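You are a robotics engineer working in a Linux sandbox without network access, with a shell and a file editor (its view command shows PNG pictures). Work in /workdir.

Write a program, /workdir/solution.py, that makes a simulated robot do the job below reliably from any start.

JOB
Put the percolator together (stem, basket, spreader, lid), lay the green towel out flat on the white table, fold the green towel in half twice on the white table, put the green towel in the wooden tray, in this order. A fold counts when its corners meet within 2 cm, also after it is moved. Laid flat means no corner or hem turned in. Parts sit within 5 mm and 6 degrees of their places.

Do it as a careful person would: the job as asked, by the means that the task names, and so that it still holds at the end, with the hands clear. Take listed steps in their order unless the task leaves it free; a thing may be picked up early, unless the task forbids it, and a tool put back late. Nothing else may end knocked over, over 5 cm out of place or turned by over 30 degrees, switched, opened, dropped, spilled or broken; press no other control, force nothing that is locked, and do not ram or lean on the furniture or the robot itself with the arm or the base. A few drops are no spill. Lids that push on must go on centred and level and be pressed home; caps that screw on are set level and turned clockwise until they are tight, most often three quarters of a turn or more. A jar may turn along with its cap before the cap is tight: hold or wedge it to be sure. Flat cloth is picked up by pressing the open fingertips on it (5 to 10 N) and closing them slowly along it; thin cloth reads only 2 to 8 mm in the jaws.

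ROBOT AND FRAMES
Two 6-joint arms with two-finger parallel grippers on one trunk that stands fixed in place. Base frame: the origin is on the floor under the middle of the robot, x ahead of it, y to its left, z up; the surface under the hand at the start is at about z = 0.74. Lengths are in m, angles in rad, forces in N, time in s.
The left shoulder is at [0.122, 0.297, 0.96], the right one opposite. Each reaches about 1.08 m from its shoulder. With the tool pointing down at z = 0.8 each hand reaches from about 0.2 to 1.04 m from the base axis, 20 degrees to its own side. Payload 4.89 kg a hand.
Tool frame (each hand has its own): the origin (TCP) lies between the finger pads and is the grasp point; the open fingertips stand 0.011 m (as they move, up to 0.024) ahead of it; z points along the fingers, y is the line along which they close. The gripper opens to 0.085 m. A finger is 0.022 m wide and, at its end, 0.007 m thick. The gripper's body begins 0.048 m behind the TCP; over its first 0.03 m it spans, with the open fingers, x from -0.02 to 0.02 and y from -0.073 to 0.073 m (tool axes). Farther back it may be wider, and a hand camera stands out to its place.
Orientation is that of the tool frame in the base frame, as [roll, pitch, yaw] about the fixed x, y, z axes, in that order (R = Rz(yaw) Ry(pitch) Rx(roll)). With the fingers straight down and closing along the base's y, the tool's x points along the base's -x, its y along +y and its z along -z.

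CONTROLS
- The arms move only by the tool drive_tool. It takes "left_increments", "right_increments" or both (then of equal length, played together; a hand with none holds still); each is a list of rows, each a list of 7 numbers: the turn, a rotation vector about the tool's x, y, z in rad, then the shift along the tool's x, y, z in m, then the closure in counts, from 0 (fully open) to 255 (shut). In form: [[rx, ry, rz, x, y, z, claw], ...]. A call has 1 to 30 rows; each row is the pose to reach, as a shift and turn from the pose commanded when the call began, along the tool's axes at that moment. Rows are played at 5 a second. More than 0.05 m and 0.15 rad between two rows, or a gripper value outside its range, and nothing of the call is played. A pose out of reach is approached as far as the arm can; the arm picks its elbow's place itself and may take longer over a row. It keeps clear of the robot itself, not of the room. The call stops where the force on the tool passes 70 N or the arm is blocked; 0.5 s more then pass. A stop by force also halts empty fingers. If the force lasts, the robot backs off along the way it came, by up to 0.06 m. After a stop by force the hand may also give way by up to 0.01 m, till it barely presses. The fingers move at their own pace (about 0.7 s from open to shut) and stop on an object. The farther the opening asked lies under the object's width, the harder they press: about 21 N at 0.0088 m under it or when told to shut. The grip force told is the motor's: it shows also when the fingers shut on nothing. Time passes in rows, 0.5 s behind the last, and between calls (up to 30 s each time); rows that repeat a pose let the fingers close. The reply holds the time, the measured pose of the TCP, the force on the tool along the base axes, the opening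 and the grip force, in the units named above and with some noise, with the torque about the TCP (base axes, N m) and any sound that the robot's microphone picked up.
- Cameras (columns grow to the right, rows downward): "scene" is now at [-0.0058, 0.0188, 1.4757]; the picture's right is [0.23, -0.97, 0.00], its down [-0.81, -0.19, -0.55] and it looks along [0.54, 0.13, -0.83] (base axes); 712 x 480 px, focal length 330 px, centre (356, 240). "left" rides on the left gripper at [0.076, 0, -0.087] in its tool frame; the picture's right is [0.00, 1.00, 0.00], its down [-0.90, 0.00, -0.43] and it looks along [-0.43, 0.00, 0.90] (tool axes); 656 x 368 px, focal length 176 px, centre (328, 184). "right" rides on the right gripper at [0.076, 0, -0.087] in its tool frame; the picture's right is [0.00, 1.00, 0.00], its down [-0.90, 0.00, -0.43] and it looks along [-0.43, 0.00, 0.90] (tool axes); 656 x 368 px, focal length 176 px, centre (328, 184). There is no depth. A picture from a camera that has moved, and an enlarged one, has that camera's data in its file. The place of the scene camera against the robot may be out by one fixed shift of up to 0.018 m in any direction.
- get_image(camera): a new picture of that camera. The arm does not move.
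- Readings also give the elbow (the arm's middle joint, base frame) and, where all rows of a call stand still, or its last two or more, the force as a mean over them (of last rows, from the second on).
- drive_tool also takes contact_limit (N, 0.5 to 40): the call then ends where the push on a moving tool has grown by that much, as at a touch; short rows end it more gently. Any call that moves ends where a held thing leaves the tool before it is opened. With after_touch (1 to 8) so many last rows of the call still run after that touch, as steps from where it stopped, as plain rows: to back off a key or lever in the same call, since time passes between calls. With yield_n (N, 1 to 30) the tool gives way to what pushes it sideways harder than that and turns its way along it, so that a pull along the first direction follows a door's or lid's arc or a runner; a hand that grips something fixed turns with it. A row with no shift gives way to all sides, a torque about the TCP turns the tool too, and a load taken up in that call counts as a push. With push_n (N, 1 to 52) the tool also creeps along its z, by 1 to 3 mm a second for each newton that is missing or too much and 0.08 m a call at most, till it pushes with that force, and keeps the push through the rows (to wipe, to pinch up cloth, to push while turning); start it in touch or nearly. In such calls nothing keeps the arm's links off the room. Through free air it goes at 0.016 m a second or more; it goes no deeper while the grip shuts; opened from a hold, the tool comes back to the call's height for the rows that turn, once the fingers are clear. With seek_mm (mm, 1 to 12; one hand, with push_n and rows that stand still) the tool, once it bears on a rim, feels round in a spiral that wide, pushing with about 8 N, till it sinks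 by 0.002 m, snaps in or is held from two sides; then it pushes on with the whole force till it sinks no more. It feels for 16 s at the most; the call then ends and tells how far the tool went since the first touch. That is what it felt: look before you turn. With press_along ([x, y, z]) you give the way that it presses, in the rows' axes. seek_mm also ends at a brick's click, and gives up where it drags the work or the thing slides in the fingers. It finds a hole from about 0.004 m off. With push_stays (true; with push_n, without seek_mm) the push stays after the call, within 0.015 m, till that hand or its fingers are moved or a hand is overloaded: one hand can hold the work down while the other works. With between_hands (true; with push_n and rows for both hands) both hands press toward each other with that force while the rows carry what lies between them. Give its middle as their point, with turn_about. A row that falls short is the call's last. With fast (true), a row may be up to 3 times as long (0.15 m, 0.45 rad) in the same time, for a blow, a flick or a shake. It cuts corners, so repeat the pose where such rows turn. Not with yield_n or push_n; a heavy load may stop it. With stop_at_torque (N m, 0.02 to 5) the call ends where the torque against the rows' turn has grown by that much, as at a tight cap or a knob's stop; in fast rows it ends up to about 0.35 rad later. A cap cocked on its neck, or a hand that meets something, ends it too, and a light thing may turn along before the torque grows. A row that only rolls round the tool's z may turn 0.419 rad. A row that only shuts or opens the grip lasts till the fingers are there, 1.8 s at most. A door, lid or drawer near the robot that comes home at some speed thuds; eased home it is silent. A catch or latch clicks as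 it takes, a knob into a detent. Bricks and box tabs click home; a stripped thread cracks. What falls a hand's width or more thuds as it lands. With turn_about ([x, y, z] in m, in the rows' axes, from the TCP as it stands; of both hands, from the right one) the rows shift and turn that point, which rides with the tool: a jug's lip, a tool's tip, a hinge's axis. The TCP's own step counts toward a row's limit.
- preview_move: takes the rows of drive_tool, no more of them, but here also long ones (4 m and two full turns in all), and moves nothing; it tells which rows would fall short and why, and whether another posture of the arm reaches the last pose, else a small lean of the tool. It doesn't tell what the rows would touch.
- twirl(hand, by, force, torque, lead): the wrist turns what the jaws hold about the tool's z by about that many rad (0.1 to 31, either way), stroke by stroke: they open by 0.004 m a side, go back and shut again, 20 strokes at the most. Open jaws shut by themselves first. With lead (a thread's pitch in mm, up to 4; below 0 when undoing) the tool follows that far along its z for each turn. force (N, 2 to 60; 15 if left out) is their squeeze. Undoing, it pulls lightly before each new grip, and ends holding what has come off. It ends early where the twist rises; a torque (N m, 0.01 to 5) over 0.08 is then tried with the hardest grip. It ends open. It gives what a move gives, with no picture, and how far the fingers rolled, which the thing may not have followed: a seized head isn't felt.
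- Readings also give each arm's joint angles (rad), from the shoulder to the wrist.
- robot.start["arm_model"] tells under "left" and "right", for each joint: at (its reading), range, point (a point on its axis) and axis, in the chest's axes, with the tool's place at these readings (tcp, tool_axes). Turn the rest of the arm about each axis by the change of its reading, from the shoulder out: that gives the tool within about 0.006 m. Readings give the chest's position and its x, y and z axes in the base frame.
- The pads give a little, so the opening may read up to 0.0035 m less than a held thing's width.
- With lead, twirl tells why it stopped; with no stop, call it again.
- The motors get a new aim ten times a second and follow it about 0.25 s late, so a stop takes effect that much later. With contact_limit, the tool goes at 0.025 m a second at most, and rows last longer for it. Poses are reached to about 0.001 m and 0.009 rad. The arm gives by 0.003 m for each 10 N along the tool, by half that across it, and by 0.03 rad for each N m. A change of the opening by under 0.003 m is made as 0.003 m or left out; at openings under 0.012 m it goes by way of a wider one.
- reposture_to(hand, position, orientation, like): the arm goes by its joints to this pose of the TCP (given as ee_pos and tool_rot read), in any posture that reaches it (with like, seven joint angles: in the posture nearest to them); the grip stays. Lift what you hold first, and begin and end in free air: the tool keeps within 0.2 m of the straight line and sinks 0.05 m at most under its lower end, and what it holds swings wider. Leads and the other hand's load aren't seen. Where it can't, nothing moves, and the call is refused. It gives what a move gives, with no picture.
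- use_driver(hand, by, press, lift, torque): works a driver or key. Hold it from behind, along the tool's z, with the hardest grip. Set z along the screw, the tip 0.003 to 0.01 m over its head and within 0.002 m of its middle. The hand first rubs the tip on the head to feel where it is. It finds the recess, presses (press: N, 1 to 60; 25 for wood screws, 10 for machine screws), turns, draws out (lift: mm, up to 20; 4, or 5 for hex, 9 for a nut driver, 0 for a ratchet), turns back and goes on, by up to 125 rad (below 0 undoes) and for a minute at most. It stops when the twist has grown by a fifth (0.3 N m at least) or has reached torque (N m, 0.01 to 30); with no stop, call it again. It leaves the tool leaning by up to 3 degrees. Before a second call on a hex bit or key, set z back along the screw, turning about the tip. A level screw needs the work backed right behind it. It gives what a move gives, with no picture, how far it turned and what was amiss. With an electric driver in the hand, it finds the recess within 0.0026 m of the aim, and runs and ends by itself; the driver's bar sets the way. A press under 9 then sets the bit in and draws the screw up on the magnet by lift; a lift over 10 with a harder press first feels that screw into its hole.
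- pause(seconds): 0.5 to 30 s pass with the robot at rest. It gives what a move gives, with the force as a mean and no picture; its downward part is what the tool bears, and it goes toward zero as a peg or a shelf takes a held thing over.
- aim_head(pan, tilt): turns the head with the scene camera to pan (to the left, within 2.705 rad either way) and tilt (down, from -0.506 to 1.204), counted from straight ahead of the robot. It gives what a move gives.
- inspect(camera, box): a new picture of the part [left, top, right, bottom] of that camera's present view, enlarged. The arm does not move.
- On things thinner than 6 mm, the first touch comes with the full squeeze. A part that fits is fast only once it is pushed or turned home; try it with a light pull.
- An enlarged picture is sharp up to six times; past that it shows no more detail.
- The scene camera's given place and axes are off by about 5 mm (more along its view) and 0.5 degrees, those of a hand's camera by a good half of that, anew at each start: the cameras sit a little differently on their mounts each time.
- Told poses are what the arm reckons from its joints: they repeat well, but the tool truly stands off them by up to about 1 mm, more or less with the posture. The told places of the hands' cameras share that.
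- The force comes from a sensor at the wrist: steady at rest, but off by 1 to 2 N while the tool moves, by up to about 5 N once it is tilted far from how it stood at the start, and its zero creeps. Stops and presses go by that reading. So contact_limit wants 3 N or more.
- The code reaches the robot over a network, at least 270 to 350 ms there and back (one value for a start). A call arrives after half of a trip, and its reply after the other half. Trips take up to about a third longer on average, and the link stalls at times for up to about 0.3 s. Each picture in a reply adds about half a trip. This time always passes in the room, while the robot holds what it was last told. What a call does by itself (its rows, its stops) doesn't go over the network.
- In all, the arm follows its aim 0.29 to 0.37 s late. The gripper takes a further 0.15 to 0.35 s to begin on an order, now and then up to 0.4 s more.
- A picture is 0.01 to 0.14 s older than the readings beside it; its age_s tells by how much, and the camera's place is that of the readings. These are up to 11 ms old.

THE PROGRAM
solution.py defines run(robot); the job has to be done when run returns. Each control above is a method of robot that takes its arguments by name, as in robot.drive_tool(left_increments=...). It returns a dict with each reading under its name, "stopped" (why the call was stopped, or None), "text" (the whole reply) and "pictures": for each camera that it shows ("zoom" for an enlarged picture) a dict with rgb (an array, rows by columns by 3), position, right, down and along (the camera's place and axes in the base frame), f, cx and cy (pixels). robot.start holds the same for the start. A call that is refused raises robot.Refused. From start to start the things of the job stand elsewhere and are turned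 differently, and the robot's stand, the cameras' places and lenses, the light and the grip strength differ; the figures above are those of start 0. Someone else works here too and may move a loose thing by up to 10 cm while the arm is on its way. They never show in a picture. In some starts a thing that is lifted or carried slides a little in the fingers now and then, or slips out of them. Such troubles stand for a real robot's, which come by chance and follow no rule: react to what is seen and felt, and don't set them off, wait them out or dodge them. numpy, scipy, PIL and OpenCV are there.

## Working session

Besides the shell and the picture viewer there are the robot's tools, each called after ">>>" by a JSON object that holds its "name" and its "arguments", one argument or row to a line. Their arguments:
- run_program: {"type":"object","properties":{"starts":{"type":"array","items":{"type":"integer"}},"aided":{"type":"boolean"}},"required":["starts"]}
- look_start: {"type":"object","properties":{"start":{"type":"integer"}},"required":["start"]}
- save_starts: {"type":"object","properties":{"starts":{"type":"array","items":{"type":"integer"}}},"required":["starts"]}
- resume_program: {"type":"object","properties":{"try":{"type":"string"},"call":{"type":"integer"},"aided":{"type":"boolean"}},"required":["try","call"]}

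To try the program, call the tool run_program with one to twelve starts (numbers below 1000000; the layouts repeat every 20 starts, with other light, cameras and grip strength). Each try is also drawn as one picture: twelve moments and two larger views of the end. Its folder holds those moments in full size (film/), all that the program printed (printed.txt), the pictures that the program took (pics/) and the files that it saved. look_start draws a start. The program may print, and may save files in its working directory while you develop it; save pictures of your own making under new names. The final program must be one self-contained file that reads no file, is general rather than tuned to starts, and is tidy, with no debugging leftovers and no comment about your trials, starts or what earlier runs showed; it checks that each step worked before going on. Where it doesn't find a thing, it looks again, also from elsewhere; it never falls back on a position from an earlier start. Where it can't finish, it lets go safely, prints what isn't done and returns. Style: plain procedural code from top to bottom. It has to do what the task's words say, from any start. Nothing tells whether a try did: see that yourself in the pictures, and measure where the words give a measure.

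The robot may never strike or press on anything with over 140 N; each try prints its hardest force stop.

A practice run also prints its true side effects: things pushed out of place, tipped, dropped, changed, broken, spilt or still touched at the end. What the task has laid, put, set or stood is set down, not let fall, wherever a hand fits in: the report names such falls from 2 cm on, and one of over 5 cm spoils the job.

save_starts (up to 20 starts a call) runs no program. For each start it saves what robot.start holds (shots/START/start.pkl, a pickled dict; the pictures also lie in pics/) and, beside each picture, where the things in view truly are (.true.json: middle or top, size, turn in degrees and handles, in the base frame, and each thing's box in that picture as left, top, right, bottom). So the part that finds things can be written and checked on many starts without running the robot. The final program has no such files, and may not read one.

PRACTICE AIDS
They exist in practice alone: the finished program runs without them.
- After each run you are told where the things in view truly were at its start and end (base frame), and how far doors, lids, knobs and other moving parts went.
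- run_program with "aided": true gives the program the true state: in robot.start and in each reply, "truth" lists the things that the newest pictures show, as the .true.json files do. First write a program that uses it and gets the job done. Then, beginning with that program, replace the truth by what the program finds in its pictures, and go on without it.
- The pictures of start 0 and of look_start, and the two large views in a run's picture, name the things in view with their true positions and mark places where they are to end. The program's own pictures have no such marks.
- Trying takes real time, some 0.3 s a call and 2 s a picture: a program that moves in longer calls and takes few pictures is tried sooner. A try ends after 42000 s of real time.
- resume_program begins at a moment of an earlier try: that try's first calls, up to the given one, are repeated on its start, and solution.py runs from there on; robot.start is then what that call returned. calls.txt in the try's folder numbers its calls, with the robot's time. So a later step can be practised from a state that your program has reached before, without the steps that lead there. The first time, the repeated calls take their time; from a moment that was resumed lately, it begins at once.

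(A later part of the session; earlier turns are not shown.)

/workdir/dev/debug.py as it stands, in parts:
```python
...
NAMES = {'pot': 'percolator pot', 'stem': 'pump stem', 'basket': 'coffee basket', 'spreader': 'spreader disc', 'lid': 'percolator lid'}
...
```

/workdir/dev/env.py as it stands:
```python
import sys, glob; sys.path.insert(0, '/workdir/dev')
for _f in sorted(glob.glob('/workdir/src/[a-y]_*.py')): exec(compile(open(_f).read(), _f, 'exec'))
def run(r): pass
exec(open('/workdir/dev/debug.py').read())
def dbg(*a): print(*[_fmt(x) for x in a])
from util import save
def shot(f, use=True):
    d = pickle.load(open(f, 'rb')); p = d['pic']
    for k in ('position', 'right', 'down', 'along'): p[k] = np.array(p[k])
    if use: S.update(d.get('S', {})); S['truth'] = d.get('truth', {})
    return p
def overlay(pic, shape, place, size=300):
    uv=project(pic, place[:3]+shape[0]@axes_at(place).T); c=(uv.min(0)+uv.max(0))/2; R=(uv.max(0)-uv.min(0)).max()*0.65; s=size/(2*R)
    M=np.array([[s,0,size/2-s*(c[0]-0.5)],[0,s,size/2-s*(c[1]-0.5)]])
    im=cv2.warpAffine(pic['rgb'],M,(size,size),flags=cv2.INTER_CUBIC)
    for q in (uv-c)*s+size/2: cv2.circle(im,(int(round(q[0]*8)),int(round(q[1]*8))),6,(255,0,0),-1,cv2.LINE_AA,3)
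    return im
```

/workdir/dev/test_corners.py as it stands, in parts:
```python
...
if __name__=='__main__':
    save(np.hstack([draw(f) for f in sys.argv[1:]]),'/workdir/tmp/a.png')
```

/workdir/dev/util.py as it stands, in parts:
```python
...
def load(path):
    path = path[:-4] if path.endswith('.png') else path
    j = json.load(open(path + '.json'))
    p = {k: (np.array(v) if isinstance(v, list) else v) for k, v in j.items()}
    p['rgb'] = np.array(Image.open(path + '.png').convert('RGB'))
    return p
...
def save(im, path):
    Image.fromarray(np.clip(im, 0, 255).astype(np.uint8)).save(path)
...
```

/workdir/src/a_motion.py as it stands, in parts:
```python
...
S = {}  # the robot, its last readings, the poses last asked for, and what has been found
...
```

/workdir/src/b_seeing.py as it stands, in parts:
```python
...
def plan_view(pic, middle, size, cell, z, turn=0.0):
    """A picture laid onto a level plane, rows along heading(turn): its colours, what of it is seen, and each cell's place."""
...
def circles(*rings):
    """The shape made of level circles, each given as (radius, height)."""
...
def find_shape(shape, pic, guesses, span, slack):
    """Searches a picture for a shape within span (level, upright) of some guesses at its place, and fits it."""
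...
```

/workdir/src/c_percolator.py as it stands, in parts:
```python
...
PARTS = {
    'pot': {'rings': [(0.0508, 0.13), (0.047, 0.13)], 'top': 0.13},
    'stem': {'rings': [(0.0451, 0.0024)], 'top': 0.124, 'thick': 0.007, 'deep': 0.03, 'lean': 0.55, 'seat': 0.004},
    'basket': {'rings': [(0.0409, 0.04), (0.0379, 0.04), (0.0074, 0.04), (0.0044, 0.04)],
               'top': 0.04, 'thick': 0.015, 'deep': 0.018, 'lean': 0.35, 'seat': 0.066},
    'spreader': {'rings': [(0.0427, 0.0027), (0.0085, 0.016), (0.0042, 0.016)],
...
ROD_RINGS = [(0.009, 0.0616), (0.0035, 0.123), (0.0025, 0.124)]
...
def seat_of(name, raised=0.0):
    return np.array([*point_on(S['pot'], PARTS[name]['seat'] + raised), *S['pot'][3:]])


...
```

```bash
cd /workdir && cat dev/base.py && for t in 13 14 15 16; do echo "## t$t"; cat dev/t$t.py; done
```

```text
import math, time, pickle
import numpy as np
import cv2
from scipy.spatial.transform import Rotation as Rot

S = {}
HANDS = ('left', 'right')
TABLE = 0.74
FLIP = np.diag([-1.0, 1.0, -1.0])

def unit(v):
    v = np.asarray(v, float)
    return v / np.linalg.norm(v)

def wrap(a):
    return (a + np.pi) % (2 * np.pi) - np.pi

def pose(xy, z, yaw=0.0, lean=(0.0, 0.0)):
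    return np.array([xy[0], xy[1], z, yaw, lean[0], lean[1]], float)

def axes(q):
    return (Rot.from_rotvec([q[5], -q[4], 0]) * Rot.from_euler('z', q[3])).as_matrix() @ FLIP

def measured(hand):
    r = S['last']
    R = Rot.from_euler('xyz', r[hand + '_tool_rot']).as_matrix()
    side = np.hypot(R[0, 2], R[1, 2])
    lean = R[:2, 2] * math.atan2(side, -R[2, 2]) / max(side, 1e-9)
    flat = Rot.from_rotvec([-lean[1], lean[0], 0]).as_matrix() @ R @ FLIP
    arm = r[hand + '_joint angles'][0] * (-1 if hand == 'left' else 1)
    yaw = arm + wrap(math.atan2(flat[1, 0], flat[0, 0]) - arm)
    return np.array([*r[hand + '_ee_pos'], yaw, *lean])

def init(robot):
    S['robot'] = robot
    S['t0'] = time.time()
    S['last'] = robot.start
    if 'clock' not in robot.start:
        S['last'] = robot.pause(seconds=0.5)
    S['cmd'] = {h: measured(h) for h in HANDS}
    S['claw'] = {h: 255 if S['last'][h + '_grip_force'] > 8 else counts(S['last'][h + '_gripper_width']) for h in HANDS}

def here(hand):
    return S['cmd'][hand].copy()

def counts(w):
    return float(np.clip(255 * (1 - w / 0.0853), 0, 255))

def tip(w):
    return 0.0245 - 0.0572 + math.sqrt(0.0572 ** 2 - (w / 2 - 0.005) ** 2)

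def play(paths, **kw):
    n = max(len(v) for v in paths.values())
    paths = {h: v + [v[-1]] * (n - len(v)) for h, v in paths.items()}
    for i in range(0, n, 30):
        args = {}
        for h, v in paths.items():
            q0 = S['cmd'][h]
            R0 = axes(q0)
            args[h + '_increments'] = [[*map(float, Rot.from_matrix(R0.T @ axes(q)).as_rotvec()), *map(float, R0.T @ (q[:3] - q0[:3])), float(c)] for q, c in v[i:i + 30]]
        r = S['last'] = S['robot'].drive_tool(**args, **kw)
        short = False
        for h, v in paths.items():
            q, c = v[i:i + 30][-1]
            q, m = q.copy(), measured(h)
            off = np.linalg.norm(m[:3] - q[:3])
            short = short or (off > 0.01 and 'push_n' not in kw) or np.abs(m[3:] - q[3:]).max() > 0.06
            if r['stopped'] or 'push_n' in kw or off > 0.002:
                q[:3] = m[:3]
            if np.abs(m[3:] - q[3:]).max() > 0.02:
                q[3:] = m[3:]
            S['cmd'][h], S['claw'][h] = q, c
        if r['stopped'] or short:
            print('stopped:', (r['stopped'] or 'short ' + r['text'][-150:].replace('\n', ' / '))[:160])
            return False
    return True

def move(goals, claw=None, step=0.045, turn=0.13, hold=0, **kw):
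    goals = {h: np.atleast_2d(g) for h, g in goals.items()}
    cur = {h: here(h) for h in goals}
    paths = {h: [] for h in goals}
    for k in range(max(len(g) for g in goals.values())):
        nxt = {h: g[min(k, len(g) - 1)] for h, g in goals.items()}
        n = max(max(1, math.ceil(np.linalg.norm((nxt[h] - cur[h])[:3]) / step - 1e-6), math.ceil(np.linalg.norm((nxt[h] - cur[h])[3:]) / turn)) for h in goals)
        for h in goals:
            c = S['claw'][h] if claw is None else claw[h] if isinstance(claw, dict) else claw
            paths[h] += [(cur[h] + (nxt[h] - cur[h]) * j / n, c) for j in range(1, n + 1)]
        cur = nxt
    return play({h: p + [p[-1]] * hold for h, p in paths.items()}, **kw)

def shifted(q, dx=0.0, dy=0.0, dz=0.0):
    return q + np.array([dx, dy, dz, 0, 0, 0])

def at_height(q, z):
    q = q.copy()
    q[2] = z
    return q

def project(pic, P):
    d = np.asarray(P, float) - pic['position']
    z = d @ pic['along']
    return np.stack([pic['cx'] + pic['f'] * (d @ pic['right']) / z, pic['cy'] + pic['f'] * (d @ pic['down']) / z], -1)

def keep(r, key):
    S['n'] = S.get('n', 0) + 1
    S['seen'] = truth(r)
    pickle.dump({'pic': r['pictures'][key], 'truth': truth(r), 'cmd': dict(S['cmd'])}, open('shot%03d.pkl' % S['n'], 'wb'))
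    return r['pictures'][key]

def picture(cam):
    return keep(S['robot'].get_image(camera=cam), cam)

def zoom(cam, box):
    return keep(S['robot'].inspect(camera=cam, box=[int(round(b)) for b in box]), 'zoom')

def truth(r=None):
    r = r or S['last']
    t = r.get('truth')
    if t is None: return {}
    if isinstance(t, dict): t = t['things']
    return {o['name']: o for o in t}

def state(tag, *hands):
    r = S['last']
    print(f"{tag} t={r['clock']} rt={time.time()-S['t0']:.0f}", *[f"{h[0]} {r[h + '_ee_pos']} F{r[h + '_force']} w{r[h + '_gripper_width']}" for h in hands])

def towel(tag='', cam='scene', box=None):
    picture(cam) if box is None else zoom(cam, box)
    t = S['seen'].get('green towel')
    if t:
        C = np.array(t['own_corners'])
        print(tag, t['own_corners'], t['lies_open'], t['top_z'], 'sides', np.round(np.linalg.norm(C - np.roll(C, -1, 0), axis=1), 3))
        return C

def pinch(goals, w=0.05, force=9, n=8):
    c0 = counts(w)
    move({h: [at_height(q, TABLE + 0.08), at_height(q, TABLE + tip(w) + 0.005)] for h, q in goals.items()}, claw=c0, step=0.04)
    play({h: [(here(h), c0)] * 6 + [(here(h), c0 + (255 - c0) * k / n) for k in range(1, n + 1)] + [(here(h), 255)] for h in goals}, push_n=force)
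    state('shut', *goals)

def release(hands, w=0.04, up=0.1):
    move({h: here(h) for h in hands}, claw=counts(w), hold=2)
    move({h: shifted(here(h), dz=up) for h in hands}, step=0.03)

def unpinch(hands, w=0.04, up=0.08):
    c0 = counts(w)
    play({h: [(at_height(here(h), TABLE + 0.002 + tip(w * j / 5)), 255 + (c0 - 255) * j / 5) for j in range(0, 6)] for h in hands})
    state('opened', *hands)
    move({h: shifted(here(h), dz=up) for h in hands}, step=0.03)

def pull():
    r = S['last']
    d = unit(here('left')[:3] - here('right')[:3])
    return 0.5 * (np.array(r['right_force']) - np.array(r['left_force'])) @ d

def arm_points(hand, q):
    side = 1 if hand == 'left' else -1
    base = np.array([0.06, 0.42 * side, 0.96])
    z = axes(q)[:, 2]
    wrist = q[:3] - 0.242 * z
    d = wrist - base
    az = math.atan2(d[1], d[0]) + side * math.asin(min(1, 0.1333 / np.hypot(d[0], d[1])))
    n = np.array([-math.sin(az), math.cos(az), 0])
    bend = wrist - 0.0997 * unit(np.cross(z, n))
    return base, bend + side * 0.1333 * n, bend, wrist, az

def stretch(hand, q):
    base, end = arm_points(hand, q)[:2]
    return np.linalg.norm(end - base)

def yaw_for(d, near):
    y = math.atan2(-d[0], d[1])
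    return near + wrap(2 * (y - near)) / 2

def open_out(dirs, w, share=0.3):
    c0 = counts(w)
    play({h: [(at_height(shifted(here(h), *(np.array(d) * share * w * j / 5)), TABLE + 0.002 + tip(w * j / 5)), 255 + (c0 - 255) * j / 5) for j in range(0, 6)] for h, d in dirs.items()})
    state('opened', *dirs)
    move({h: shifted(here(h), dz=0.08) for h in dirs})

def skeleton(hand, q):
    side = 1 if hand == 'left' else -1
    base, end, bend, wrist, az = arm_points(hand, q)
    R, n = axes(q), np.array([-math.sin(az), math.cos(az), 0])
    inner, d = -side * n, end - base
    far = np.linalg.norm(d)
    a = (far ** 2 + 0.425 ** 2 - 0.392 ** 2) / (2 * far)
    up = np.cross(d / far, n)
    elbow = base + a * d / far + math.sqrt(max(0.425 ** 2 - a * a, 0)) * up * np.sign(up[2])
    p, z = q[:3], R[:, 2]
    return [(base + 0.138 * inner, elbow + 0.138 * inner, 0.062), (elbow + 0.138 * inner, elbow, 0.062), (elbow, end, 0.045), (end - 0.02 * inner, bend, 0.045), (bend, wrist, 0.045),
            (wrist - 0.02 * z, p - 0.09 * z, 0.045), (p - 0.06 * z - 0.045 * R[:, 1], p - 0.06 * z + 0.045 * R[:, 1], 0.028), (p - 0.04 * z, p + 0.01 * z, 0.016), (p - 0.11 * z, p - 0.09 * z + 0.08 * R[:, 0], 0.02)]

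def balls(hand, q):
    t = np.linspace(0, 1, 12)[:, None]
    parts = skeleton(hand, q)
    return np.concatenate([a + t * (b - a) for a, b, r in parts]), np.repeat([r for a, b, r in parts], len(t))

def clearance(ql, qr):
    (A, ra), (B, rb) = balls('left', ql), balls('right', qr)
    return (np.linalg.norm(A[:, None] - B[None], axis=2) - ra[:, None] - rb[None]).min()

def perp(v):
    return np.array([-v[1], v[0]])

def heading(a):
    return np.array([math.cos(a), math.sin(a)])

def gaps(C):
    print('   gaps', np.round([np.linalg.norm(C[i] - C[j]) for i, j in [(0, 1), (0, 2), (0, 3), (1, 2), (1, 3), (2, 3)]], 3))

def pair(c, z, ang, d, lean=0.0, out=0.0):
    """ang: direction from the right hand to the left one. The jaws close across that line, the cameras stand outside."""
    u = heading(ang)
    n = perp(u)
    return {'left': pose(c + u * d / 2, z, ang - math.pi, lean * n - out * u), 'right': pose(c - u * d / 2, z, ang, lean * n + out * u)}

def lay(keys, **kw):
    print('   clearance', np.round([clearance(k['left'], k['right']) for k in keys], 3), 'stretch', np.round(max(stretch(h, k[h]) for k in keys for h in HANDS), 3))
    return move({h: [k[h] for k in keys] for h in keys[0]}, **kw)
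## t13
def run(robot):
    init(robot)
    C = towel('start', 'left')[:, :2]
    q = pose(C[1] + [0.014, 0.014], 0.85, 0.8)
    move({'right': q}, claw=counts(0.01))
    move({'right': at_height(q, TABLE + 0.024 + 0.0005)}, step=0.03, hold=2)
    move({'right': q})
    C = towel('pressed', 'right')[:, :2]
    v = unit(C[3] + C[2] - C[0] - C[1])
    ang, c, d = math.atan2(v[1], v[0]), C.mean(0), 0.225
    lay([pair(c, 0.86, ang, d)])
    pinch(pair(c, 0.86, ang, d), w=0.045, force=7, n=6)
    towel('pinched', 'left')
    lay([pair(c, 0.88, ang, d), pair(c, 1.0, ang, d)], step=0.03, hold=2)
    state('hang', *HANDS)
    towel('hang', 'scene', [260, 110, 460, 280])
    c2, a2 = np.array([0.56, 0.2]), math.pi
    lay([pair(c + (c2 - c) * t, 1.0, ang + (a2 - ang) * t, d) for t in (0.25, 0.5, 0.75, 1)], step=0.03, turn=0.1, hold=3)
    towel('turned', 'scene', [260, 110, 460, 280])
    n = perp(heading(a2))
    lay([pair(c2 + n * s, z, a2, d) for s, z in [(0.015, 0.965), (0.14, 0.83), (0.20, 0.785), (0.24, 0.772)]], step=0.025, hold=1)
    gaps(towel('laid', 'scene', [260, 130, 460, 300]))
    open_out({h: n for h in HANDS}, 0.03)
    move({'left': pose((0.45, 0.3), 1.0, -math.pi / 2)})
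    move({'right': pose((0.56, 0.0), 0.95, math.pi / 2)}, claw=0)
    gaps(towel('end', 'right'))
    robot.pause(seconds=0.5)
## t14
def run(robot):
    init(robot)
    c2, a2, d = np.array([0.55, 0.29]), math.pi, 0.225
    lay([pair(c2, 0.99, a2, d, 0.0)], step=0.03, hold=2)
    n = perp(heading(a2))
    lay([pair(c2 + n * s, z, a2, d) for s, z in [(0.02, 0.972), (0.08, 0.955), (0.14, 0.925)]], step=0.02)
    gaps(towel('brush', 'scene', [260, 130, 460, 300]))
    lay([pair(c2 + n * s, z, a2, d) for s, z in [(0.22, 0.86), (0.29, 0.80), (0.33, 0.772)]], step=0.03, hold=1)
    gaps(towel('laid', 'scene', [260, 130, 460, 300]))
    open_out({h: n for h in HANDS}, 0.03)
    move({'left': pose((0.45, 0.3), 1.0, -math.pi / 2)})
    move({'right': pose((0.56, 0.03), 0.95, math.pi / 2)}, claw=0)
    gaps(towel('end', 'right'))
    robot.pause(seconds=0.5)
## t15
def run(robot):
    init(robot)
    C = towel('start', 'right')[:, :2]
    u = unit(C[0] + C[1] - C[2] - C[3])
    v = perp(u)
    ang, c, d = math.atan2(v[1], v[0]), C.mean(0) - 0.11 * v, 0.16
    move({'right': pair(c, 0.86, ang, d)['right']})
    move({'left': pair(c, 0.86, ang, d)['left']})
    pinch(pair(c, 0.86, ang, d), w=0.07, force=8, n=9)
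    towel('pinched', 'left')
    lay([pair(c, 0.82, ang, d), pair(c + 0.03 * u, 0.88, ang, d), pair(c + 0.08 * u, 0.92, ang, d)], step=0.03, hold=2)
    state('hang', *HANDS)
    gaps(towel('hang', 'scene', [260, 110, 460, 280]))
    lay([pair(c + 0.08 * u - s * u, z, ang, d) for s, z in [(0.02, 0.89), (0.07, 0.865), (0.13, 0.82), (0.18, 0.785), (0.20, 0.776)]], step=0.03, hold=1)
    gaps(towel('laid', 'scene', [260, 130, 460, 300]))
    move({h: here(h) for h in HANDS}, claw=counts(0.03), hold=2)
    move({h: [shifted(here(h), *(-0.02 * u), 0.03), shifted(here(h), *(-0.02 * u), 0.1)] for h in HANDS}, step=0.02)
    move({'left': pose((0.45, 0.3), 0.86, -math.pi / 2, (0, -0.4))}, claw=0)
    move({'right': pose((0.5, 0.0), 0.9, math.pi / 2)}, claw=0)
    gaps(towel('end', 'right'))
    towel('end', 'left', [228, 120, 428, 232])
    robot.pause(seconds=0.5)
## t16
def run(robot):
    init(robot)
    h = 'right'
    u = np.array([1.0, 0.0])
    spine = np.array([0.402, 0.057])
    w = 0.06
    move({'left': pose((0.42, 0.35), 0.9, -math.pi / 2)})
    q = pose(spine + 0.017 * u, 0.86, -math.pi / 2, 0.06 * u)
    move({h: q})
    pinch({h: q}, w=w, force=8, n=7)
    gaps(towel('pinched', 'right'))
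    P = here(h)
    t, a = np.array([0.554, -0.25]), math.radians(17)
    n = perp(heading(a))
    c0, c1 = P[:2] + 0.045 * u, t + 0.22 * n
    keys = [pose(c0 + (c1 - c0) * k - 0.045 * heading((a + math.pi / 2) * k), 0.775, -math.pi / 2 + (a + math.pi / 2) * k) for k in np.linspace(0, 1, 7)]
    move({h: keys}, step=0.03, turn=0.1)
    state('turned', h)
    gaps(towel('turned', 'scene', [330, 140, 560, 300]))
    move({h: [pose(t + n * s, z, a) for s, z in [(0.16, 0.83), (0.10, 0.835), (0.05, 0.825)]]}, step=0.025)
    gaps(towel('rim', 'scene', [380, 160, 600, 300]))
    move({h: [pose(t + n * s, z, a) for s, z in [(0.0, 0.805), (-0.055, 0.785)]]}, step=0.025)
    gaps(towel('laid', 'scene', [400, 160, 600, 300]))
    move({h: here(h)}, claw=counts(0.035), hold=2)
    move({h: shifted(here(h), dz=0.12)}, step=0.02)
    move({h: pose(t, 0.92, 0)}, claw=0)
    gaps(towel('end', 'right'))
    robot.pause(seconds=0.5)
```

```bash
cd /workdir && tail -45 runs/041_start0/log.txt | cut -c1-200; cat dev/cloth.py; cat dev/util.py; cat dev/mont.py
```

```text
 64  125   stopped: stopped in row 6 (left hand): the force on the tool changed by as much as was asked; the commanded pose now li
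 64  125   lowered to [-0.0006 -0.     -0.0021] (0.400 0.200 1.600)
 69  132   seated basket #23 [0.5337 0.4852 0.8127 0.0138 0.011 ] 0.754 err [-0.   0.4 -0.3] tilt 1.0/0
 69  132     offset [-0.0014 -0.0002 -0.0023] pot [ 0. -0.] 0.888
 69  132 DONE basket
 71  135   seen spreader #24 [ 0.3333  0.6004  0.7494 -0.0063  0.0035] 0.956 err [0.3 0.5 0.4] tilt 0.4/0
 73  138   seen spreader #25 [0.3331 0.6002 0.749  0.0016 0.0083] 0.978 err [0.1 0.3 0. ] tilt 0.5/0
 73  138   grip spreader -1.571 0.000 0.000 0.052
 75  142   before the grip spreader #26 [0.3333 0.6003 0.7492 0.     0.    ] 0.637 err [0.3 0.3 0.2] tilt 0.0/0
 81  154   in hand #27 [-0.      0.0005  0.0012 -0.0009  0.0008  0.    ] 0.674 pot [ 0.0001 -0.0003] 0.426
 83  161   stopped: stopped in row 19 (left hand): the force on the tool changed by as much as was asked; the commanded pose now l
 83  161   lowered to [-0.0014  0.0005 -0.0005] (0.400 0.000 1.200)
 88  168   seated spreader #28 [ 0.5341  0.485   0.8532  0.0051 -0.0206] 0.793 err [ 0.2 -0.1  0.2] tilt 1.2/0
 88  168     offset [-0.0013 -0.0002 -0.0018] pot [ 0.0003 -0.    ] 0.835
 88  168 DONE spreader
 90  170   seen lid #29 [ 0.3391  0.4062  0.7478 -0.0097 -0.1433] 0.896 err [-0.1  0.5  1.1] tilt 8.2/8
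 92  173   seen lid #30 [ 0.339   0.4061  0.7474 -0.0123 -0.1492] 0.888 err [-0.3  0.3  0.7] tilt 8.5/8
 92  173   grip lid -0.524 0.070 0.101 0.024
 94  178   before the grip lid #31 [ 0.3391  0.4059  0.7476 -0.011  -0.1463] 0.881 err [-0.1  0.2  0.9] tilt 8.3/8
100  190   in hand #32 [ 0.0003 -0.0004 -0.0002  0.0093 -0.0009  0.    ] 0.687 pot [0.0002 0.0001] 0.176
102  194   seen pot #33 [0.535  0.4855 0.7491 0.0012 0.0002] 0.824 err [-0.4  0.5  0.1] tilt 0.1/0
104  197   seen pot #34 [ 0.5349  0.4857  0.7493  0.0018 -0.0044] 0.920 err [-0.4  0.4  0.3] tilt 0.3/0
106  201   in hand #35 [-0.0003  0.0002  0.0003 -0.0012  0.0047  0.    ] 0.716 pot [-0.0001  0.0002] 0.154
108  205   seen pot #36 [0.535  0.4852 0.7491 0.0024 0.0008] 0.856 err [-0.4  0.3  0.1] tilt 0.1/0
110  208   seen pot #37 [ 0.535   0.4852  0.7491  0.0014 -0.0007] 0.926 err [-0.4  0.1  0.1] tilt 0.1/0
112  212   in hand #38 [ 0.0005 -0.0003 -0.0004 -0.0012 -0.003   0.    ] 0.701 pot [0.0001 0.0002] 0.154
114  216   seen pot #39 [0.5351 0.4851 0.7493 0.0026 0.0025] 0.830 err [-0.3  0.2  0.3] tilt 0.2/0
116  219   seen pot #40 [ 0.535   0.4857  0.7493  0.0025 -0.0026] 0.910 err [-0.3  0.5  0.3] tilt 0.2/0
118  223   in hand #41 [-0.0002  0.0002  0.0003  0.0018  0.0017  0.    ] 0.687 pot [-0.0002  0.0001] 0.170
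120  227   seen pot #42 [0.5348 0.4852 0.7491 0.0019 0.0019] 0.840 err [-0.6  0.3  0.1] tilt 0.2/0
122  230   seen pot #43 [ 0.5351  0.4853  0.7494  0.0012 -0.0011] 0.904 err [-0.3  0.3  0.4] tilt 0.1/0
124  234   in hand #44 [-0.0001  0.0001 -0.0002 -0.0007 -0.0015  0.    ] 0.716 pot [0.     0.0003] 0.170
126  238   seen pot #45 [0.535  0.4853 0.7491 0.0024 0.0005] 0.840 err [-0.3  0.3  0.1] tilt 0.1/0
128  241   seen pot #46 [ 0.5351  0.4854  0.7492  0.0014 -0.0008] 0.931 err [-0.3  0.3  0.2] tilt 0.1/0
130  245   in hand #47 [ 0.0001 -0.0001 -0.0001 -0.0006 -0.0017  0.    ] 0.694 pot [0.     0.0001] 0.160
132  249   seen pot #48 [0.535  0.4855 0.7491 0.0016 0.0013] 0.835 err [-0.4  0.5  0.1] tilt 0.1/0
134  251   seen pot #49 [ 0.5352  0.4856  0.749  -0.     -0.0027] 0.936 err [-0.3  0.4  0. ] tilt 0.2/0
135  256   stopped: short 96, -4.538] / chest position: [0.0002, 0.0, 0.9599] / chest axes: [[1.0, 0.0, -0.0001], [0.0, 1.0, 0.0],
136  257   stopped: short f: [1.396, -4.538] / chest position: [0.0001, 0.0, 0.9599] / chest axes: [[1.0, 0.0, 0.0], [0.0, 1.0, 0.
141  266   seen pot #50 [ 0.5354  0.485   0.7489 -0.0013  0.0038] 0.883 err [-0.2  0.2 -0.1] tilt 0.2/0
143  268   seen pot #51 [ 0.5354  0.4861  0.7491 -0.0002 -0.0093] 0.883 err [-0.2  0.5  0.1] tilt 0.5/0
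145  271   seated lid #52 [ 0.5345  0.4852  0.8682  0.002  -0.0014] 0.694 err [258.6 161.2 128.7] tilt 0.1/0
145  271     offset [-0.0007  0.     -0.0038] pot [-0.0001  0.0001] 0.878
145  271 DONE lid
145  271 real time 281
LONG, SHORT, PERIOD, STRIPE = 0.445, 0.293, 0.0395, 0.016
HEM_GREEN, HEM_WHITE = -0.003, 0.02     # from a hem to the middle of its nearest stripe
CELL = 0.002


def plan_view(pic, middle, turn, size, cell=CELL, z=TABLE + 0.002):
    """The picture laid onto a level plane: rows run along heading(turn), columns across it."""
    u, v = heading(turn), perp(heading(turn))
    a, b = [(np.arange(n) - (n - 1) / 2) * cell for n in np.round(np.array(size) / cell).astype(int)]
    xy = middle + a[:, None, None] * u + b[None, :, None] * v
    uv = project(pic, np.dstack([xy, np.full(xy.shape[:2], z)])).astype(np.float32) - 0.5
    h, w = pic['rgb'].shape[:2]
    seen = (uv[..., 0] > 0) & (uv[..., 0] < w - 1) & (uv[..., 1] > 0) & (uv[..., 1] < h - 1)
    return cv2.remap(pic['rgb'], uv[..., 0], uv[..., 1], cv2.INTER_LINEAR).astype(np.float32), seen, xy


def greenness(pics, middle, span=0.8):
    """Map of the towel's dye on the table: 0 for white, about 0.4 in a stripe, 1 where stripes cross."""
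    green = None
    for pic in pics:
        rgb, seen, xy = plan_view(pic, middle, 0.0, (span, span))
        seen &= on_bare_table(xy)
        r, g, b = np.log(cv2.GaussianBlur(rgb, (0, 0), 0.7) + 6).transpose(2, 0, 1)
        light = seen & (g > np.median(g[seen]) - 0.2)
        cast = [np.percentile((g - c)[light], 35) for c in (r, b)]
        dye = np.minimum(g - r - cast[0], 1.6 * (g - b - cast[1]) + 0.03)
        if green is None:
            green, known = np.zeros_like(dye), np.zeros_like(seen)
        green[seen & ~known] = dye[seen & ~known]
        known |= seen
    full = max(0.2, np.percentile(green[green > 0.08], 92)) if (green > 0.08).any() else 1.0
    return np.clip((green - 0.03) / (full - 0.03), 0, 1).astype(np.float32), known, xy


def weave(a, b, first_a, first_b):
    """The checks at distances a and b from two hems."""
    sa, sb = [np.clip((STRIPE / 2 - np.abs((t - f + PERIOD / 2) % PERIOD - PERIOD / 2)) / 0.004 + 0.5, 0, 1) for t, f in ((a, first_a), (b, first_b))]
    return (0.33 * (sa + sb) + 0.34 * sa * sb).astype(np.float32)


def find_corners(green, known, xy, least=0.45):
    """Towel corners on the bare table, best first. 'hems' run from the corner, the second to the left of the first."""
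    inner, band = 27, 8
    rows, cols = np.nonzero(green > 0.5)
    if len(rows) < 20:
        return []
    mid = np.array([cols.min() + cols.max(), rows.min() + rows.max()]) / 2
    n = int(2 * np.hypot(cols - mid[0], rows - mid[1]).max()) + 50
    t = (np.arange(inner) + 0.5) * CELL
    kinds = [(ga, gb) for ga in (True, False) for gb in (True, False)]
    models = [weave(t[:, None], t[None], *[HEM_GREEN if g else HEM_WHITE for g in (gb, ga)]) for ga, gb in kinds]
    rim = np.ones((inner + band, inner + band), np.float32)
    rim[band - 1:, band - 1:] = 0
    found = []
    for turn in np.radians(np.arange(0, 360, 4)):
        c, s = math.cos(turn), math.sin(turn)
        M = np.array([[c, s, 0], [-s, c, 0]])
        M[:, 2] = mid - M[:, :2] @ [n / 2, n / 2]
        g, k = [cv2.warpAffine(im, M, (n, n), flags=cv2.INTER_LINEAR | cv2.WARP_INVERSE_MAP) for im in (green, known.astype(np.float32))]
        outside = cv2.matchTemplate(g + 0.12 * (1 - k), rim / rim.sum(), cv2.TM_CCORR)
        for kind, model in zip(kinds, models):
            fit = 1 - cv2.matchTemplate(g[band:, band:], model, cv2.TM_SQDIFF) / (model.var() * model.size)
            score = fit - 4 * outside
            for _ in range(4):
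                _, best, _, (col, row) = cv2.minMaxLoc(score)
                if best < least:
                    break
                cv2.circle(score, (col, row), 20, -1, -1)
                pc, pr = M @ [col + band - 0.5, row + band - 0.5, 1]
                found.append({'at': xy[0, 0] + CELL * np.array([pr, pc]), 'hems': (heading(turn), perp(heading(turn))), 'green': kind, 'score': best})
    corners = []
    for f in sorted(found, key=lambda f: -f['score']):
        if all(np.linalg.norm(f['at'] - c['at']) > 0.035 for c in corners):
            corners.append(f)
    return corners
import json, numpy as np, cv2, glob
from PIL import Image
def load(path):
    path = path[:-4] if path.endswith('.png') else path
    j = json.load(open(path + '.json'))
    p = {k: (np.array(v) if isinstance(v, list) else v) for k, v in j.items()}
    p['rgb'] = np.array(Image.open(path + '.png').convert('RGB'))
    return p
def project(pic, P):
    d = np.asarray(P, float) - pic['position']
    z = d @ pic['along']
    return np.stack([pic['cx'] + pic['f'] * (d @ pic['right']) / z, pic['cy'] + pic['f'] * (d @ pic['down']) / z], -1)
def ortho(pic, x0, x1, y0, y1, res=0.001, z=0.741):
    X, Y = np.meshgrid(np.arange(x0, x1, res), np.arange(y0, y1, res), indexing='ij')
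    uv = project(pic, np.stack([X, Y, np.full_like(X, z)], -1)).astype(np.float32) - 0.5
    return cv2.remap(pic['rgb'], uv[..., 0], uv[..., 1], cv2.INTER_LINEAR)
def grid(im, x0, y0, res, every=0.05):
    im = im.copy()
    for x in np.arange(np.ceil(x0 / every) * every, x0 + im.shape[0] * res, every):
        r = int(round((x - x0) / res)); cv2.line(im, (0, r), (8, r), (255, 0, 0)); cv2.putText(im, '%.2f' % x, (10, r + 3), 0, 0.35, (255, 0, 0))
    for y in np.arange(np.ceil(y0 / every) * every, y0 + im.shape[1] * res, every):
        c = int(round((y - y0) / res)); cv2.line(im, (c, 0), (c, 8), (255, 0, 0)); cv2.putText(im, '%.2f' % y, (c - 12, 20), 0, 0.35, (255, 0, 0))
    return im
def save(im, path):
    Image.fromarray(np.clip(im, 0, 255).astype(np.uint8)).save(path)
import pickle
def shot(f):
    d = pickle.load(open(f, 'rb')); p = d['pic']
    for k in ('position', 'right', 'down', 'along'): p[k] = np.array(p[k])
    return p, d.get('truth', {})
import sys
from PIL import Image, ImageDraw
import os
def mont(files, out, cols=2, scale=1.0):
    ims=[Image.open(f).convert('RGB') for f in files]
    ims=[i.resize((int(i.width*scale),int(i.height*scale)),Image.LANCZOS) for i in ims]
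    w=max(i.width for i in ims); h=max(i.height for i in ims)
    rows=(len(ims)+cols-1)//cols
    M=Image.new('RGB',(w*cols,h*rows))
    for k,i in enumerate(ims):
        d=ImageDraw.Draw(i); d.text((3,3),'/'.join(files[k].split('/')[-3:]),fill=(255,255,0))
        M.paste(i,((k%cols)*w,(k//cols)*h))
    M.save(out)
if __name__=='__main__':
    mont(sys.argv[4:], sys.argv[1], int(sys.argv[2]), float(sys.argv[3]))
```

```bash
cd /workdir && ls runs/041_start0 | head -20; sed -n 128,146p runs/041_start0/calls.txt | cut -c1-220; cat runs/041_start0/printed.txt | tail -20 | cut -c1-300; python3 - <<'E'
exec(open('/workdir/dev/env.py').read())
for n in (32,35,38,41,44,47,48,49,50,51,52):
    d=pickle.load(open('runs/041_start0/shot%03d.pkl'%n,'rb')); print(n,d['call'],d['asked']['left'])
E
```

```text
calls.txt
film
film.png
log.txt
pics
printed.txt
shot001.pkl
shot002.pkl
shot003.pkl
shot004.pkl
shot005.pkl
shot006.pkl
shot007.pkl
shot008.pkl
shot009.pkl
shot010.pkl
shot011.pkl
shot012.pkl
shot013.pkl
shot014.pkl
128 241.2 s inspect
129 244.8 s drive_tool
130 245.2 s inspect
131 248.7 s drive_tool
132 249.0 s inspect
133 251.4 s drive_tool
134 251.7 s inspect
135 256.0 s drive_tool
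136 257.4 s drive_tool
137 259.2 s drive_tool
138 260.5 s drive_tool
139 262.5 s drive_tool
140 265.5 s drive_tool
141 265.9 s inspect
142 268.4 s drive_tool
143 268.8 s inspect
144 271.3 s drive_tool
145 271.6 s inspect
32 100 [ 0.5354  0.4847  0.9518 -0.5255 -0.0624  0.0389]
35 106 [ 0.5347  0.4852  0.9522 -0.5255 -0.0531  0.038 ]
38 112 [ 0.5351  0.4846  0.9517 -0.527  -0.0542  0.0427]
41 118 [ 0.5349  0.4852  0.9523 -0.528  -0.0553  0.0398]
44 124 [ 0.5348  0.4849  0.9519 -0.5327 -0.0534  0.0417]
47 130 [ 0.5351  0.4848  0.9521 -0.5339 -0.054   0.0403]
48 132 [ 0.5977  0.4093  0.9562 -1.5708  0.      0.    ]
49 134 [ 0.4729  0.4096  0.9562 -1.5708  0.      0.    ]
50 141 [ 0.5953  0.4094  0.95   -1.5708  0.      0.    ]
51 143 [ 0.4751  0.4095  0.95   -1.5708  0.      0.    ]
52 145 [ 0.5786  0.4092  0.95   -1.5708  0.      0.    ]
```

```bash
cd /workdir && for t in 6 7 8 9; do echo "## t$t"; cat dev/t$t.py; done; ls runs | tr '\n' ' '; cat runs/021_start0/printed.txt | cut -c1-220 | head -40
```

```text
## t6
def run(robot):
    init(robot)
    C = towel('start', 'left')[:, :2]
    along, inw = unit(C[3] - C[2]), unit(C[1] - C[2])
    pl, pr = C[3] - 0.011 * along + 0.03 * inw, C[2] + 0.011 * along + 0.03 * inw
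    y = yaw_for(inw, 0)
    move({'left': pose(pl, 0.95, y), 'right': pose(pr, 0.95, y)})
    pinch({'left': pose(pl, 0, y), 'right': pose(pr, 0, y)}, w=0.045, force=7)
    D = np.linalg.norm(pl - pr) - 0.004
    def both(c, z, ang, lean=0.0):
        u = np.array([math.cos(ang), math.sin(ang)])
        return {'left': pose(c + u * D / 2, z, ang, (lean, 0)), 'right': pose(c - u * D / 2, z, ang, (lean, 0))}
    c0 = (pl + pr) / 2
    yc = 0.16
    keys = [both(c0 + 0.05 * inw, 0.88, y), both(c0 + 0.12 * inw, 1.07, y)]
    keys += [both(np.array([0.55 + 0.04 * k, yc]), 1.07, y + (math.pi / 2 - y) * k / 4, 0.1 * k) for k in range(1, 5)]
    keys += [both(np.array([x, yc]), z, math.pi / 2, l) for x, z, l in [(0.74, 1.05, 0.4), (0.74, 1.0, 0.4), (0.54, 0.83, 0.3), (0.45, 0.79, 0.1), (0.43, 0.768, 0)]]
    move({h: [k[h] for k in keys] for h in HANDS}, step=0.035)
    state('laid', *HANDS)
    towel('laid')
    open_out({h: (-1, 0) for h in HANDS}, 0.045)
    move({'left': pose((0.55, 0.16), 1.15, 0), 'right': pose((0.5, -0.3), 1.0, 0)}, claw=0)
    towel('laid', 'left')
    zoom('left', [200, 60, 456, 204])
    robot.pause(seconds=0.5)
## t7
def run(robot):
    init(robot)
    C = towel('start', 'left')[:, :2]
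    along, inw = unit(C[3] - C[0]), unit(C[1] - C[0])
    a, b = 0.009, 0.032
    P = {'left': C[3] - b * along + a * inw, 'right': C[0] + b * along + a * inw}
    y = yaw_for(along, 0)
    Y = {'left': y - math.pi, 'right': y + math.pi}
    move({h: pose(P[h], 0.9, Y[h]) for h in HANDS}, turn=0.14)
    pinch({h: pose(P[h], 0, Y[h]) for h in HANDS}, w=0.045, force=7)
    sh = -0.1 * inw
    sg = {'left': -1, 'right': 1}
    P = {h: P[h] + sg[h] * 0.011 * along + sh for h in HANDS}
    move({h: pose(P[h], 0.768, Y[h]) for h in HANDS}, step=0.02)
    state('dragged', *HANDS)
    C = towel('dragged')[:, :2]
    robot.pause(seconds=0.5)
## t8
def run(robot):
    init(robot)
    C = towel('start')[:, :2]
    inw = unit(C[2] + [0.0, 0] - (C[3] + [0, 0.03]))
    inw = unit([-0.44, 0.02])
    P = {h: here(h) for h in HANDS}
    travel = 0.44 - 0.009 - 0.016
    keys = {h: [] for h in HANDS}
    for t in np.linspace(0, math.pi, 13)[1:]:
        for h in HANDS:
            xy = P[h][:2] + inw * travel * (1 - math.cos(t)) / 2
            keys[h].append(pose(xy, 0.77 + 0.13 * math.sin(t), P[h][3], -inw * 0.8 * min(1, t / 2.2)))
    move(keys, step=0.03, hold=1)
    state('over', *HANDS)
    towel('over', 'scene', [260, 130, 460, 300])
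    move({h: here(h) for h in HANDS}, claw=counts(0.045), hold=3)
    towel('open', 'scene', [260, 130, 460, 300])
    move({h: [shifted(here(h), *(inw * 0.03), 0.015), shifted(here(h), *(inw * 0.05), 0.1)] for h in HANDS}, step=0.015)
    towel('free', 'scene', [260, 130, 460, 300])
    move({'left': pose((0.5, 0.25), 1.0, -math.pi / 2), 'right': pose((0.45, -0.3), 1.0, math.pi / 2)}, claw=0)
    towel('end', 'left')
    robot.pause(seconds=0.5)
## t9
def lay(keys, **kw):
    return move({h: [k[h] for k in keys] for h in keys[0]}, **kw)

def run(robot):
    init(robot)
    C = towel('start', 'left')[:, :2]
    q = pose(C[1] + [0.014, 0.014], 0.85, 0.8)
    move({'right': q}, claw=counts(0.01))
    move({'right': at_height(q, TABLE + 0.024 + 0.001)}, step=0.03, hold=2)
    state('press', 'right')
    move({'right': q})
    C = towel('pressed', 'right')[:, :2]
    u, v = unit(C[3] - C[2]), unit(C[3] - C[0])
    mid = C[2] + 0.22 * u - 0.1425 * v
    y = yaw_for(v, 0)
    P = {'left': pose(mid - 0.16 * u, 0.86, y), 'right': pose(mid + 0.16 * u, 0.86, y + math.pi)}
    move({'left': at_height(here('left'), 0.9)})
    move({'left': pose((0.4, 0.3), 0.9, 0)})
    move({'right': P['right']})
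    move({'left': P['left']})
    for h in HANDS:
        pinch({h: P[h]}, w=0.045, force=7)
        towel(h, h)
    P = {h: here(h) for h in HANDS}
    keys = [{h: at_height(shifted(P[h], *(v * d)), z) for h in HANDS} for d, z in [(0.0, 0.84), (0.08, 0.92)]]
    lay(keys, step=0.025, hold=2)
    towel('hang', 'scene', [260, 130, 460, 300])
    keys = [{h: at_height(shifted(P[h], *(v * d)), z) for h in HANDS} for d, z in [(0.06, 0.89), (-0.02, 0.81), (-0.08, 0.78), (-0.11, 0.772)]]
    lay(keys, step=0.025, hold=1)
    towel('laid', 'scene', [260, 130, 460, 300])
    open_out({h: -v for h in HANDS}, 0.03)
    move({'left': pose((0.4, 0.35), 1.0, 0)})
    move({'right': pose((0.55, -0.05), 1.0, math.pi / 2)}, claw=0)
    towel('end', 'right')
    towel('end', 'scene', [260, 130, 460, 300])
    robot.pause(seconds=0.5)
002_start0 003_start0 004_start0 005_start0 006_start0 007_start0 008_start0 009_start0 010_start0 011_start0 012_start0 013_start0 014_start0 015_start0 016_start0 017_start0 018_start0 019_start0 020_start0 021_start0 022_start0 023_start0 024_start0 025_start0 026_start0 027_start0 028_start0 029_start0 030_start0 031_start0 032_start0 033_start0 034_start0 035_start0 036_start0 036_start14 036_start3 036_start8 037_start0 038_start1 038_start12 038_start16 038_start18 038_start6 038_start9 039_start0 040_start0 040_start18 040_start6 041_start0 041_start18 041_start6 left 0.639
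left 0.606
left 0.243
left 0.237
left 0.238
right 0.736
right 0.707
right 0.419
right 0.415
right 0.416
laid t=156.7 rt=41 l [0.3706, 0.2395, 0.7678] F[0.5, -0.3, 0.2] w0.0024 r [0.3707, 0.0088, 0.7689] F[0.4, 0.4, 1.5] w0.0024
laid [[0.768, -0.049, 0.749], [0.382, 0.029, 0.742], [0.356, 0.25, 0.741], [0.773, 0.234, 0.741]] 0.87 0.766 sides [0.394 0.223 0.417 0.283]
opened t=159.4 rt=54 l [0.3475, 0.2395, 0.7636] F[0.5, 0.2, 2.0] w0.0452 r [0.348, 0.0092, 0.7645] F[0.7, 0.0, 2.0] w0.0448
laid [[0.751, -0.057, 0.747], [0.315, -0.036, 0.773], [0.314, 0.247, 0.741], [0.754, 0.227, 0.741]] 0.97 0.773 sides [0.437 0.285 0.44  0.284]
```

```bash
cd /workdir && python3 - <<'E'
exec(open('/workdir/dev/env.py').read())
ims=[]
for s in (0,3,8):
    p=shot('runs/036_start%d/shot001.pkl'%s)
    t=S['truth']['green towel']; print(t)
    C=np.array(t['own_corners'])
    rgb,seen,xy=plan_view(p,np.array(t['centre'][:2]),(0.45,0.45),0.001,0.742)
    rgb=np.ascontiguousarray(rgb)
    for k,c in enumerate(C):
        r,cc=(c[:2]-xy[0,0])/0.001
        cv2.circle(rgb,(int(cc),int(r)),4,(255,0,0),1); cv2.putText(rgb,str(k),(int(cc)+5,int(r)),0,0.5,(255,0,0))
    ims.append(rgb)
save(np.hstack(ims),'/tmp/a.png')
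E
```

```text
{'name': 'green towel', 'centre': [0.541, 0.255, 0.757], 'corners': [[0.47, 0.199, 0.747], [0.626, 0.121, 0.742], [0.654, 0.305, 0.742], [0.508, 0.391, 0.745]], 'top_z': 0.806, 'own_corners': [[0.518, 0.381, 0.741], [0.453, 0.284, 0.741], [0.621, 0.194, 0.741], [0.587, 0.373, 0.741]], 'lies_open': 0.31}
{'name': 'green towel', 'centre': [0.641, 0.305, 0.757], 'corners': [[0.57, 0.249, 0.747], [0.726, 0.171, 0.742], [0.754, 0.355, 0.742], [0.608, 0.441, 0.745]], 'top_z': 0.806, 'own_corners': [[0.618, 0.431, 0.741], [0.553, 0.334, 0.741], [0.721, 0.244, 0.741], [0.687, 0.423, 0.741]], 'lies_open': 0.31}
{'name': 'green towel', 'centre': [0.691, 0.305, 0.757], 'corners': [[0.62, 0.249, 0.747], [0.776, 0.171, 0.742], [0.804, 0.355, 0.742], [0.658, 0.441, 0.745]], 'top_z': 0.806, 'own_corners': [[0.668, 0.431, 0.741], [0.603, 0.334, 0.741], [0.771, 0.244, 0.741], [0.737, 0.423, 0.741]], 'lies_open': 0.31}
```

View /tmp/a.png

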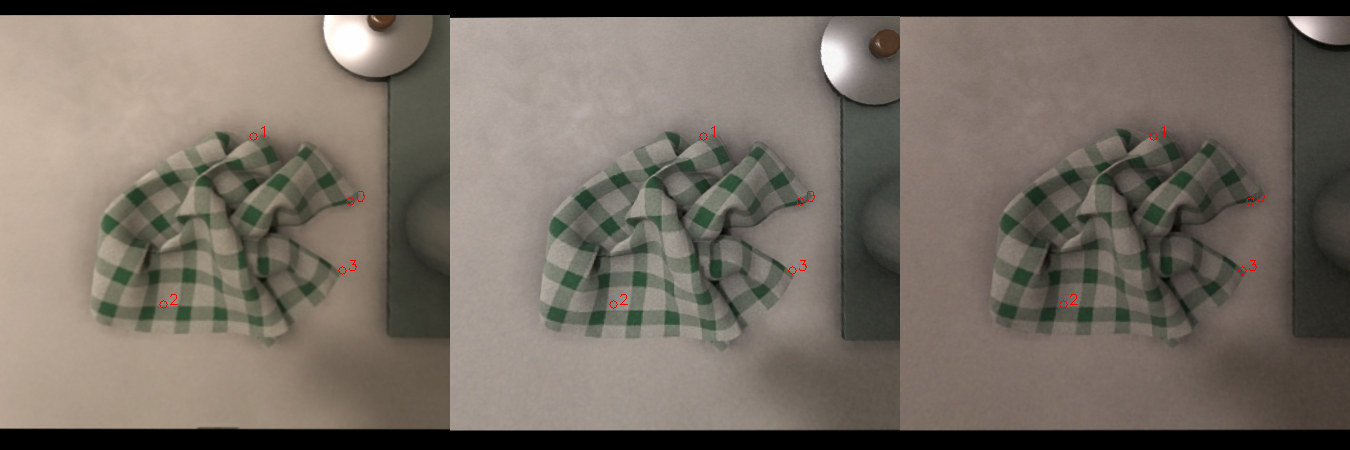

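```bash
cd /workdir && grep -h "seated" runs/041_start18/log.txt runs/041_start6/log.txt runs/041_start0/log.txt | cut -c1-150; python3 - <<'E'
exec(open('/workdir/dev/env.py').read())
import re
ims=[]
for run in ('041_start0','041_start18','041_start6'):
    for l in open('runs/%s/log.txt'%run):
        m=re.search(r'seated (\w+) #(\d+)',l)
        if not m: continue
        pic=shot('runs/%s/shot%03d.pkl'%(run,int(m.group(2))))
        out=[]
        for name,seat in (('stem',0.004),('basket',0.064),('spreader',0.104),('lid',0.123)):
            PARTS[name]['seat']=seat
            rings = ROD_RINGS if name == 'stem' else PARTS[name]['rings']
            place, share = find_shape(circles(*rings), pic, [seat_of(name)], (0.004, 0.003*(name!='stem')), [0.003] * 2 + ([] if name == 'stem' else [0.003, 0.03, 0.03]))
            small=[r for r in rings if r[0]<0.02]
            p2,s2=find_shape(circles(*small), pic, [place], (0,0), [0.0005]*2)
            out.append('%s %.2f/%.2f dz%.1f'%(name[:2],share,s2,1000*(place[2]-seat_of(name)[2])))
            if name==m.group(1) and name in('stem',):
                t=S['truth'][NAMES[name]]; print('   stem err',1000*(place[:2]-t['centre'][:2])); ims.append(overlay(pic,circles(*rings),place))
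        print(run,m.group(1),' | '.join(out))
save(np.hstack(ims),'/tmp/a.png')
E
```

```text
 46   87   seated stem #17 [0.5853 0.3368 0.7568 0.     0.    ] 0.606 err [0.3 0.8 3.8] tilt 0.0/0
 48   89   seated stem #18 [0.5836 0.3366 0.7559 0.     0.    ] 0.479 err [-1.4  0.6  2.9] tilt 0.0/0
 69  128   seated basket #23 [0.5833 0.3369 0.812  0.0149 0.0134] 0.821 err [-1.4  0.2 -1. ] tilt 1.1/0
 88  162   seated spreader #28 [0.5827 0.3376 0.852  0.0141 0.0014] 0.763 err [-1.2  0.7 -1. ] tilt 0.8/0
107  196   seated lid #33 [ 0.5846  0.3359  0.8724 -0.0026  0.0012] 0.866 err [-1.5  0.9  0.9] tilt 0.2/0
 46   91   seated stem #17 [0.585  0.4846 0.7573 0.     0.    ] 0.549 err [1.  0.6 4.3] tilt 0.0/0
 48   93   seated stem #18 [0.5836 0.4847 0.7527 0.     0.    ] 0.521 err [-0.4  0.7 -0.3] tilt 0.0/0
 69  139   seated basket #23 [ 0.5833  0.4848  0.8127 -0.0013 -0.0111] 0.734 err [-0.8  0.6 -0.3] tilt 0.6/0
 90  180   seated spreader #29 [ 0.5832  0.4844  0.8532  0.0039 -0.0181] 0.763 err [0.2 0.3 0.1] tilt 1.1/0
109  214   seated lid #34 [0.5839 0.4862 0.8729 0.002  0.0012] 0.858 err [-0.1  0.2  1.4] tilt 0.1/0
 46   90   seated stem #17 [0.5361 0.4847 0.7584 0.     0.    ] 0.535 err [1.1 0.7 5.4] tilt 0.0/0
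 48   92   seated stem #18 [0.5347 0.4844 0.7529 0.     0.    ] 0.451 err [-0.3  0.4 -0.1] tilt 0.0/0
 69  132   seated basket #23 [0.5337 0.4852 0.8127 0.0138 0.011 ] 0.754 err [-0.   0.4 -0.3] tilt 1.0/0
 88  168   seated spreader #28 [ 0.5341  0.485   0.8532  0.0051 -0.0206] 0.793 err [ 0.2 -0.1  0.2] tilt 1.2/0
145  271   seated lid #52 [ 0.5345  0.4852  0.8682  0.002  -0.0014] 0.694 err [258.6 161.2 128.7] tilt 0.1/0
   stem err [-0.1346  0.4702]
041_start0 stem st 0.46/0.45 dz0.0 | ba 0.28/0.22 dz-0.4 | sp 0.35/0.41 dz4.8 | li 0.70/0.22 dz-3.9
   stem err [-0.3208  0.3895]
041_start0 stem st 0.45/0.45 dz0.0 | ba 0.27/0.14 dz-0.0 | sp 0.35/0.25 dz2.8 | li 0.74/0.22 dz-3.9
041_start0 basket st 0.25/0.25 dz0.0 | ba 0.75/0.54 dz-0.3 | sp 0.41/0.31 dz0.2 | li 0.66/0.11 dz-3.6
041_start0 spreader st 0.34/0.34 dz0.0 | ba 0.32/0.30 dz8.2 | sp 0.79/0.67 dz0.2 | li 0.69/0.14 dz-4.1
041_start0 lid st 0.34/0.35 dz0.0 | ba 0.32/0.30 dz8.9 | sp 0.79/0.67 dz0.2 | li 0.69/0.11 dz-3.8
   stem err [-0.4599  0.8105]
041_start18 stem st 0.52/0.52 dz0.0 | ba 0.25/0.16 dz2.3 | sp 0.30/0.37 dz2.1 | li 0.24/0.19 dz-1.6
   stem err [-0.5648  0.6598]
041_start18 stem st 0.44/0.44 dz0.0 | ba 0.31/0.20 dz3.7 | sp 0.44/0.39 dz2.7 | li 0.47/0.19 dz-1.3
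041_start18 basket st 0.35/0.37 dz0.0 | ba 0.83/0.62 dz-1.0 | sp 0.41/0.22 dz-3.9 | li 0.24/0.22 dz-1.6
041_start18 spreader st 0.25/0.25 dz0.0 | ba 0.39/0.30 dz6.9 | sp 0.87/0.71 dz-1.0 | li 0.67/0.08 dz-4.5
041_start18 lid st 0.17/0.18 dz0.0 | ba 0.10/0.20 dz1.0 | sp 0.18/0.18 dz5.2 | li 0.87/0.75 dz0.4
   stem err [0.0629 0.6164]
041_start6 stem st 0.48/0.46 dz0.0 | ba 0.31/0.16 dz1.0 | sp 0.39/0.43 dz0.6 | li 0.26/0.19 dz0.5
   stem err [-0.4753  0.6947]
041_start6 stem st 0.49/0.48 dz0.0 | ba 0.31/0.18 dz0.3 | sp 0.39/0.33 dz3.7 | li 0.73/0.22 dz-4.1
041_start6 basket st 0.24/0.24 dz0.0 | ba 0.72/0.46 dz-0.3 | sp 0.43/0.20 dz-0.8 | li 0.45/0.17 dz-2.9
041_start6 spreader st 0.34/0.35 dz0.0 | ba 0.36/0.38 dz8.9 | sp 0.77/0.59 dz0.1 | li 0.73/0.11 dz-3.8
041_start6 lid st 0.27/0.27 dz0.0 | ba 0.16/0.18 dz3.7 | sp 0.17/0.20 dz-2.2 | li 0.86/0.67 dz0.9
```

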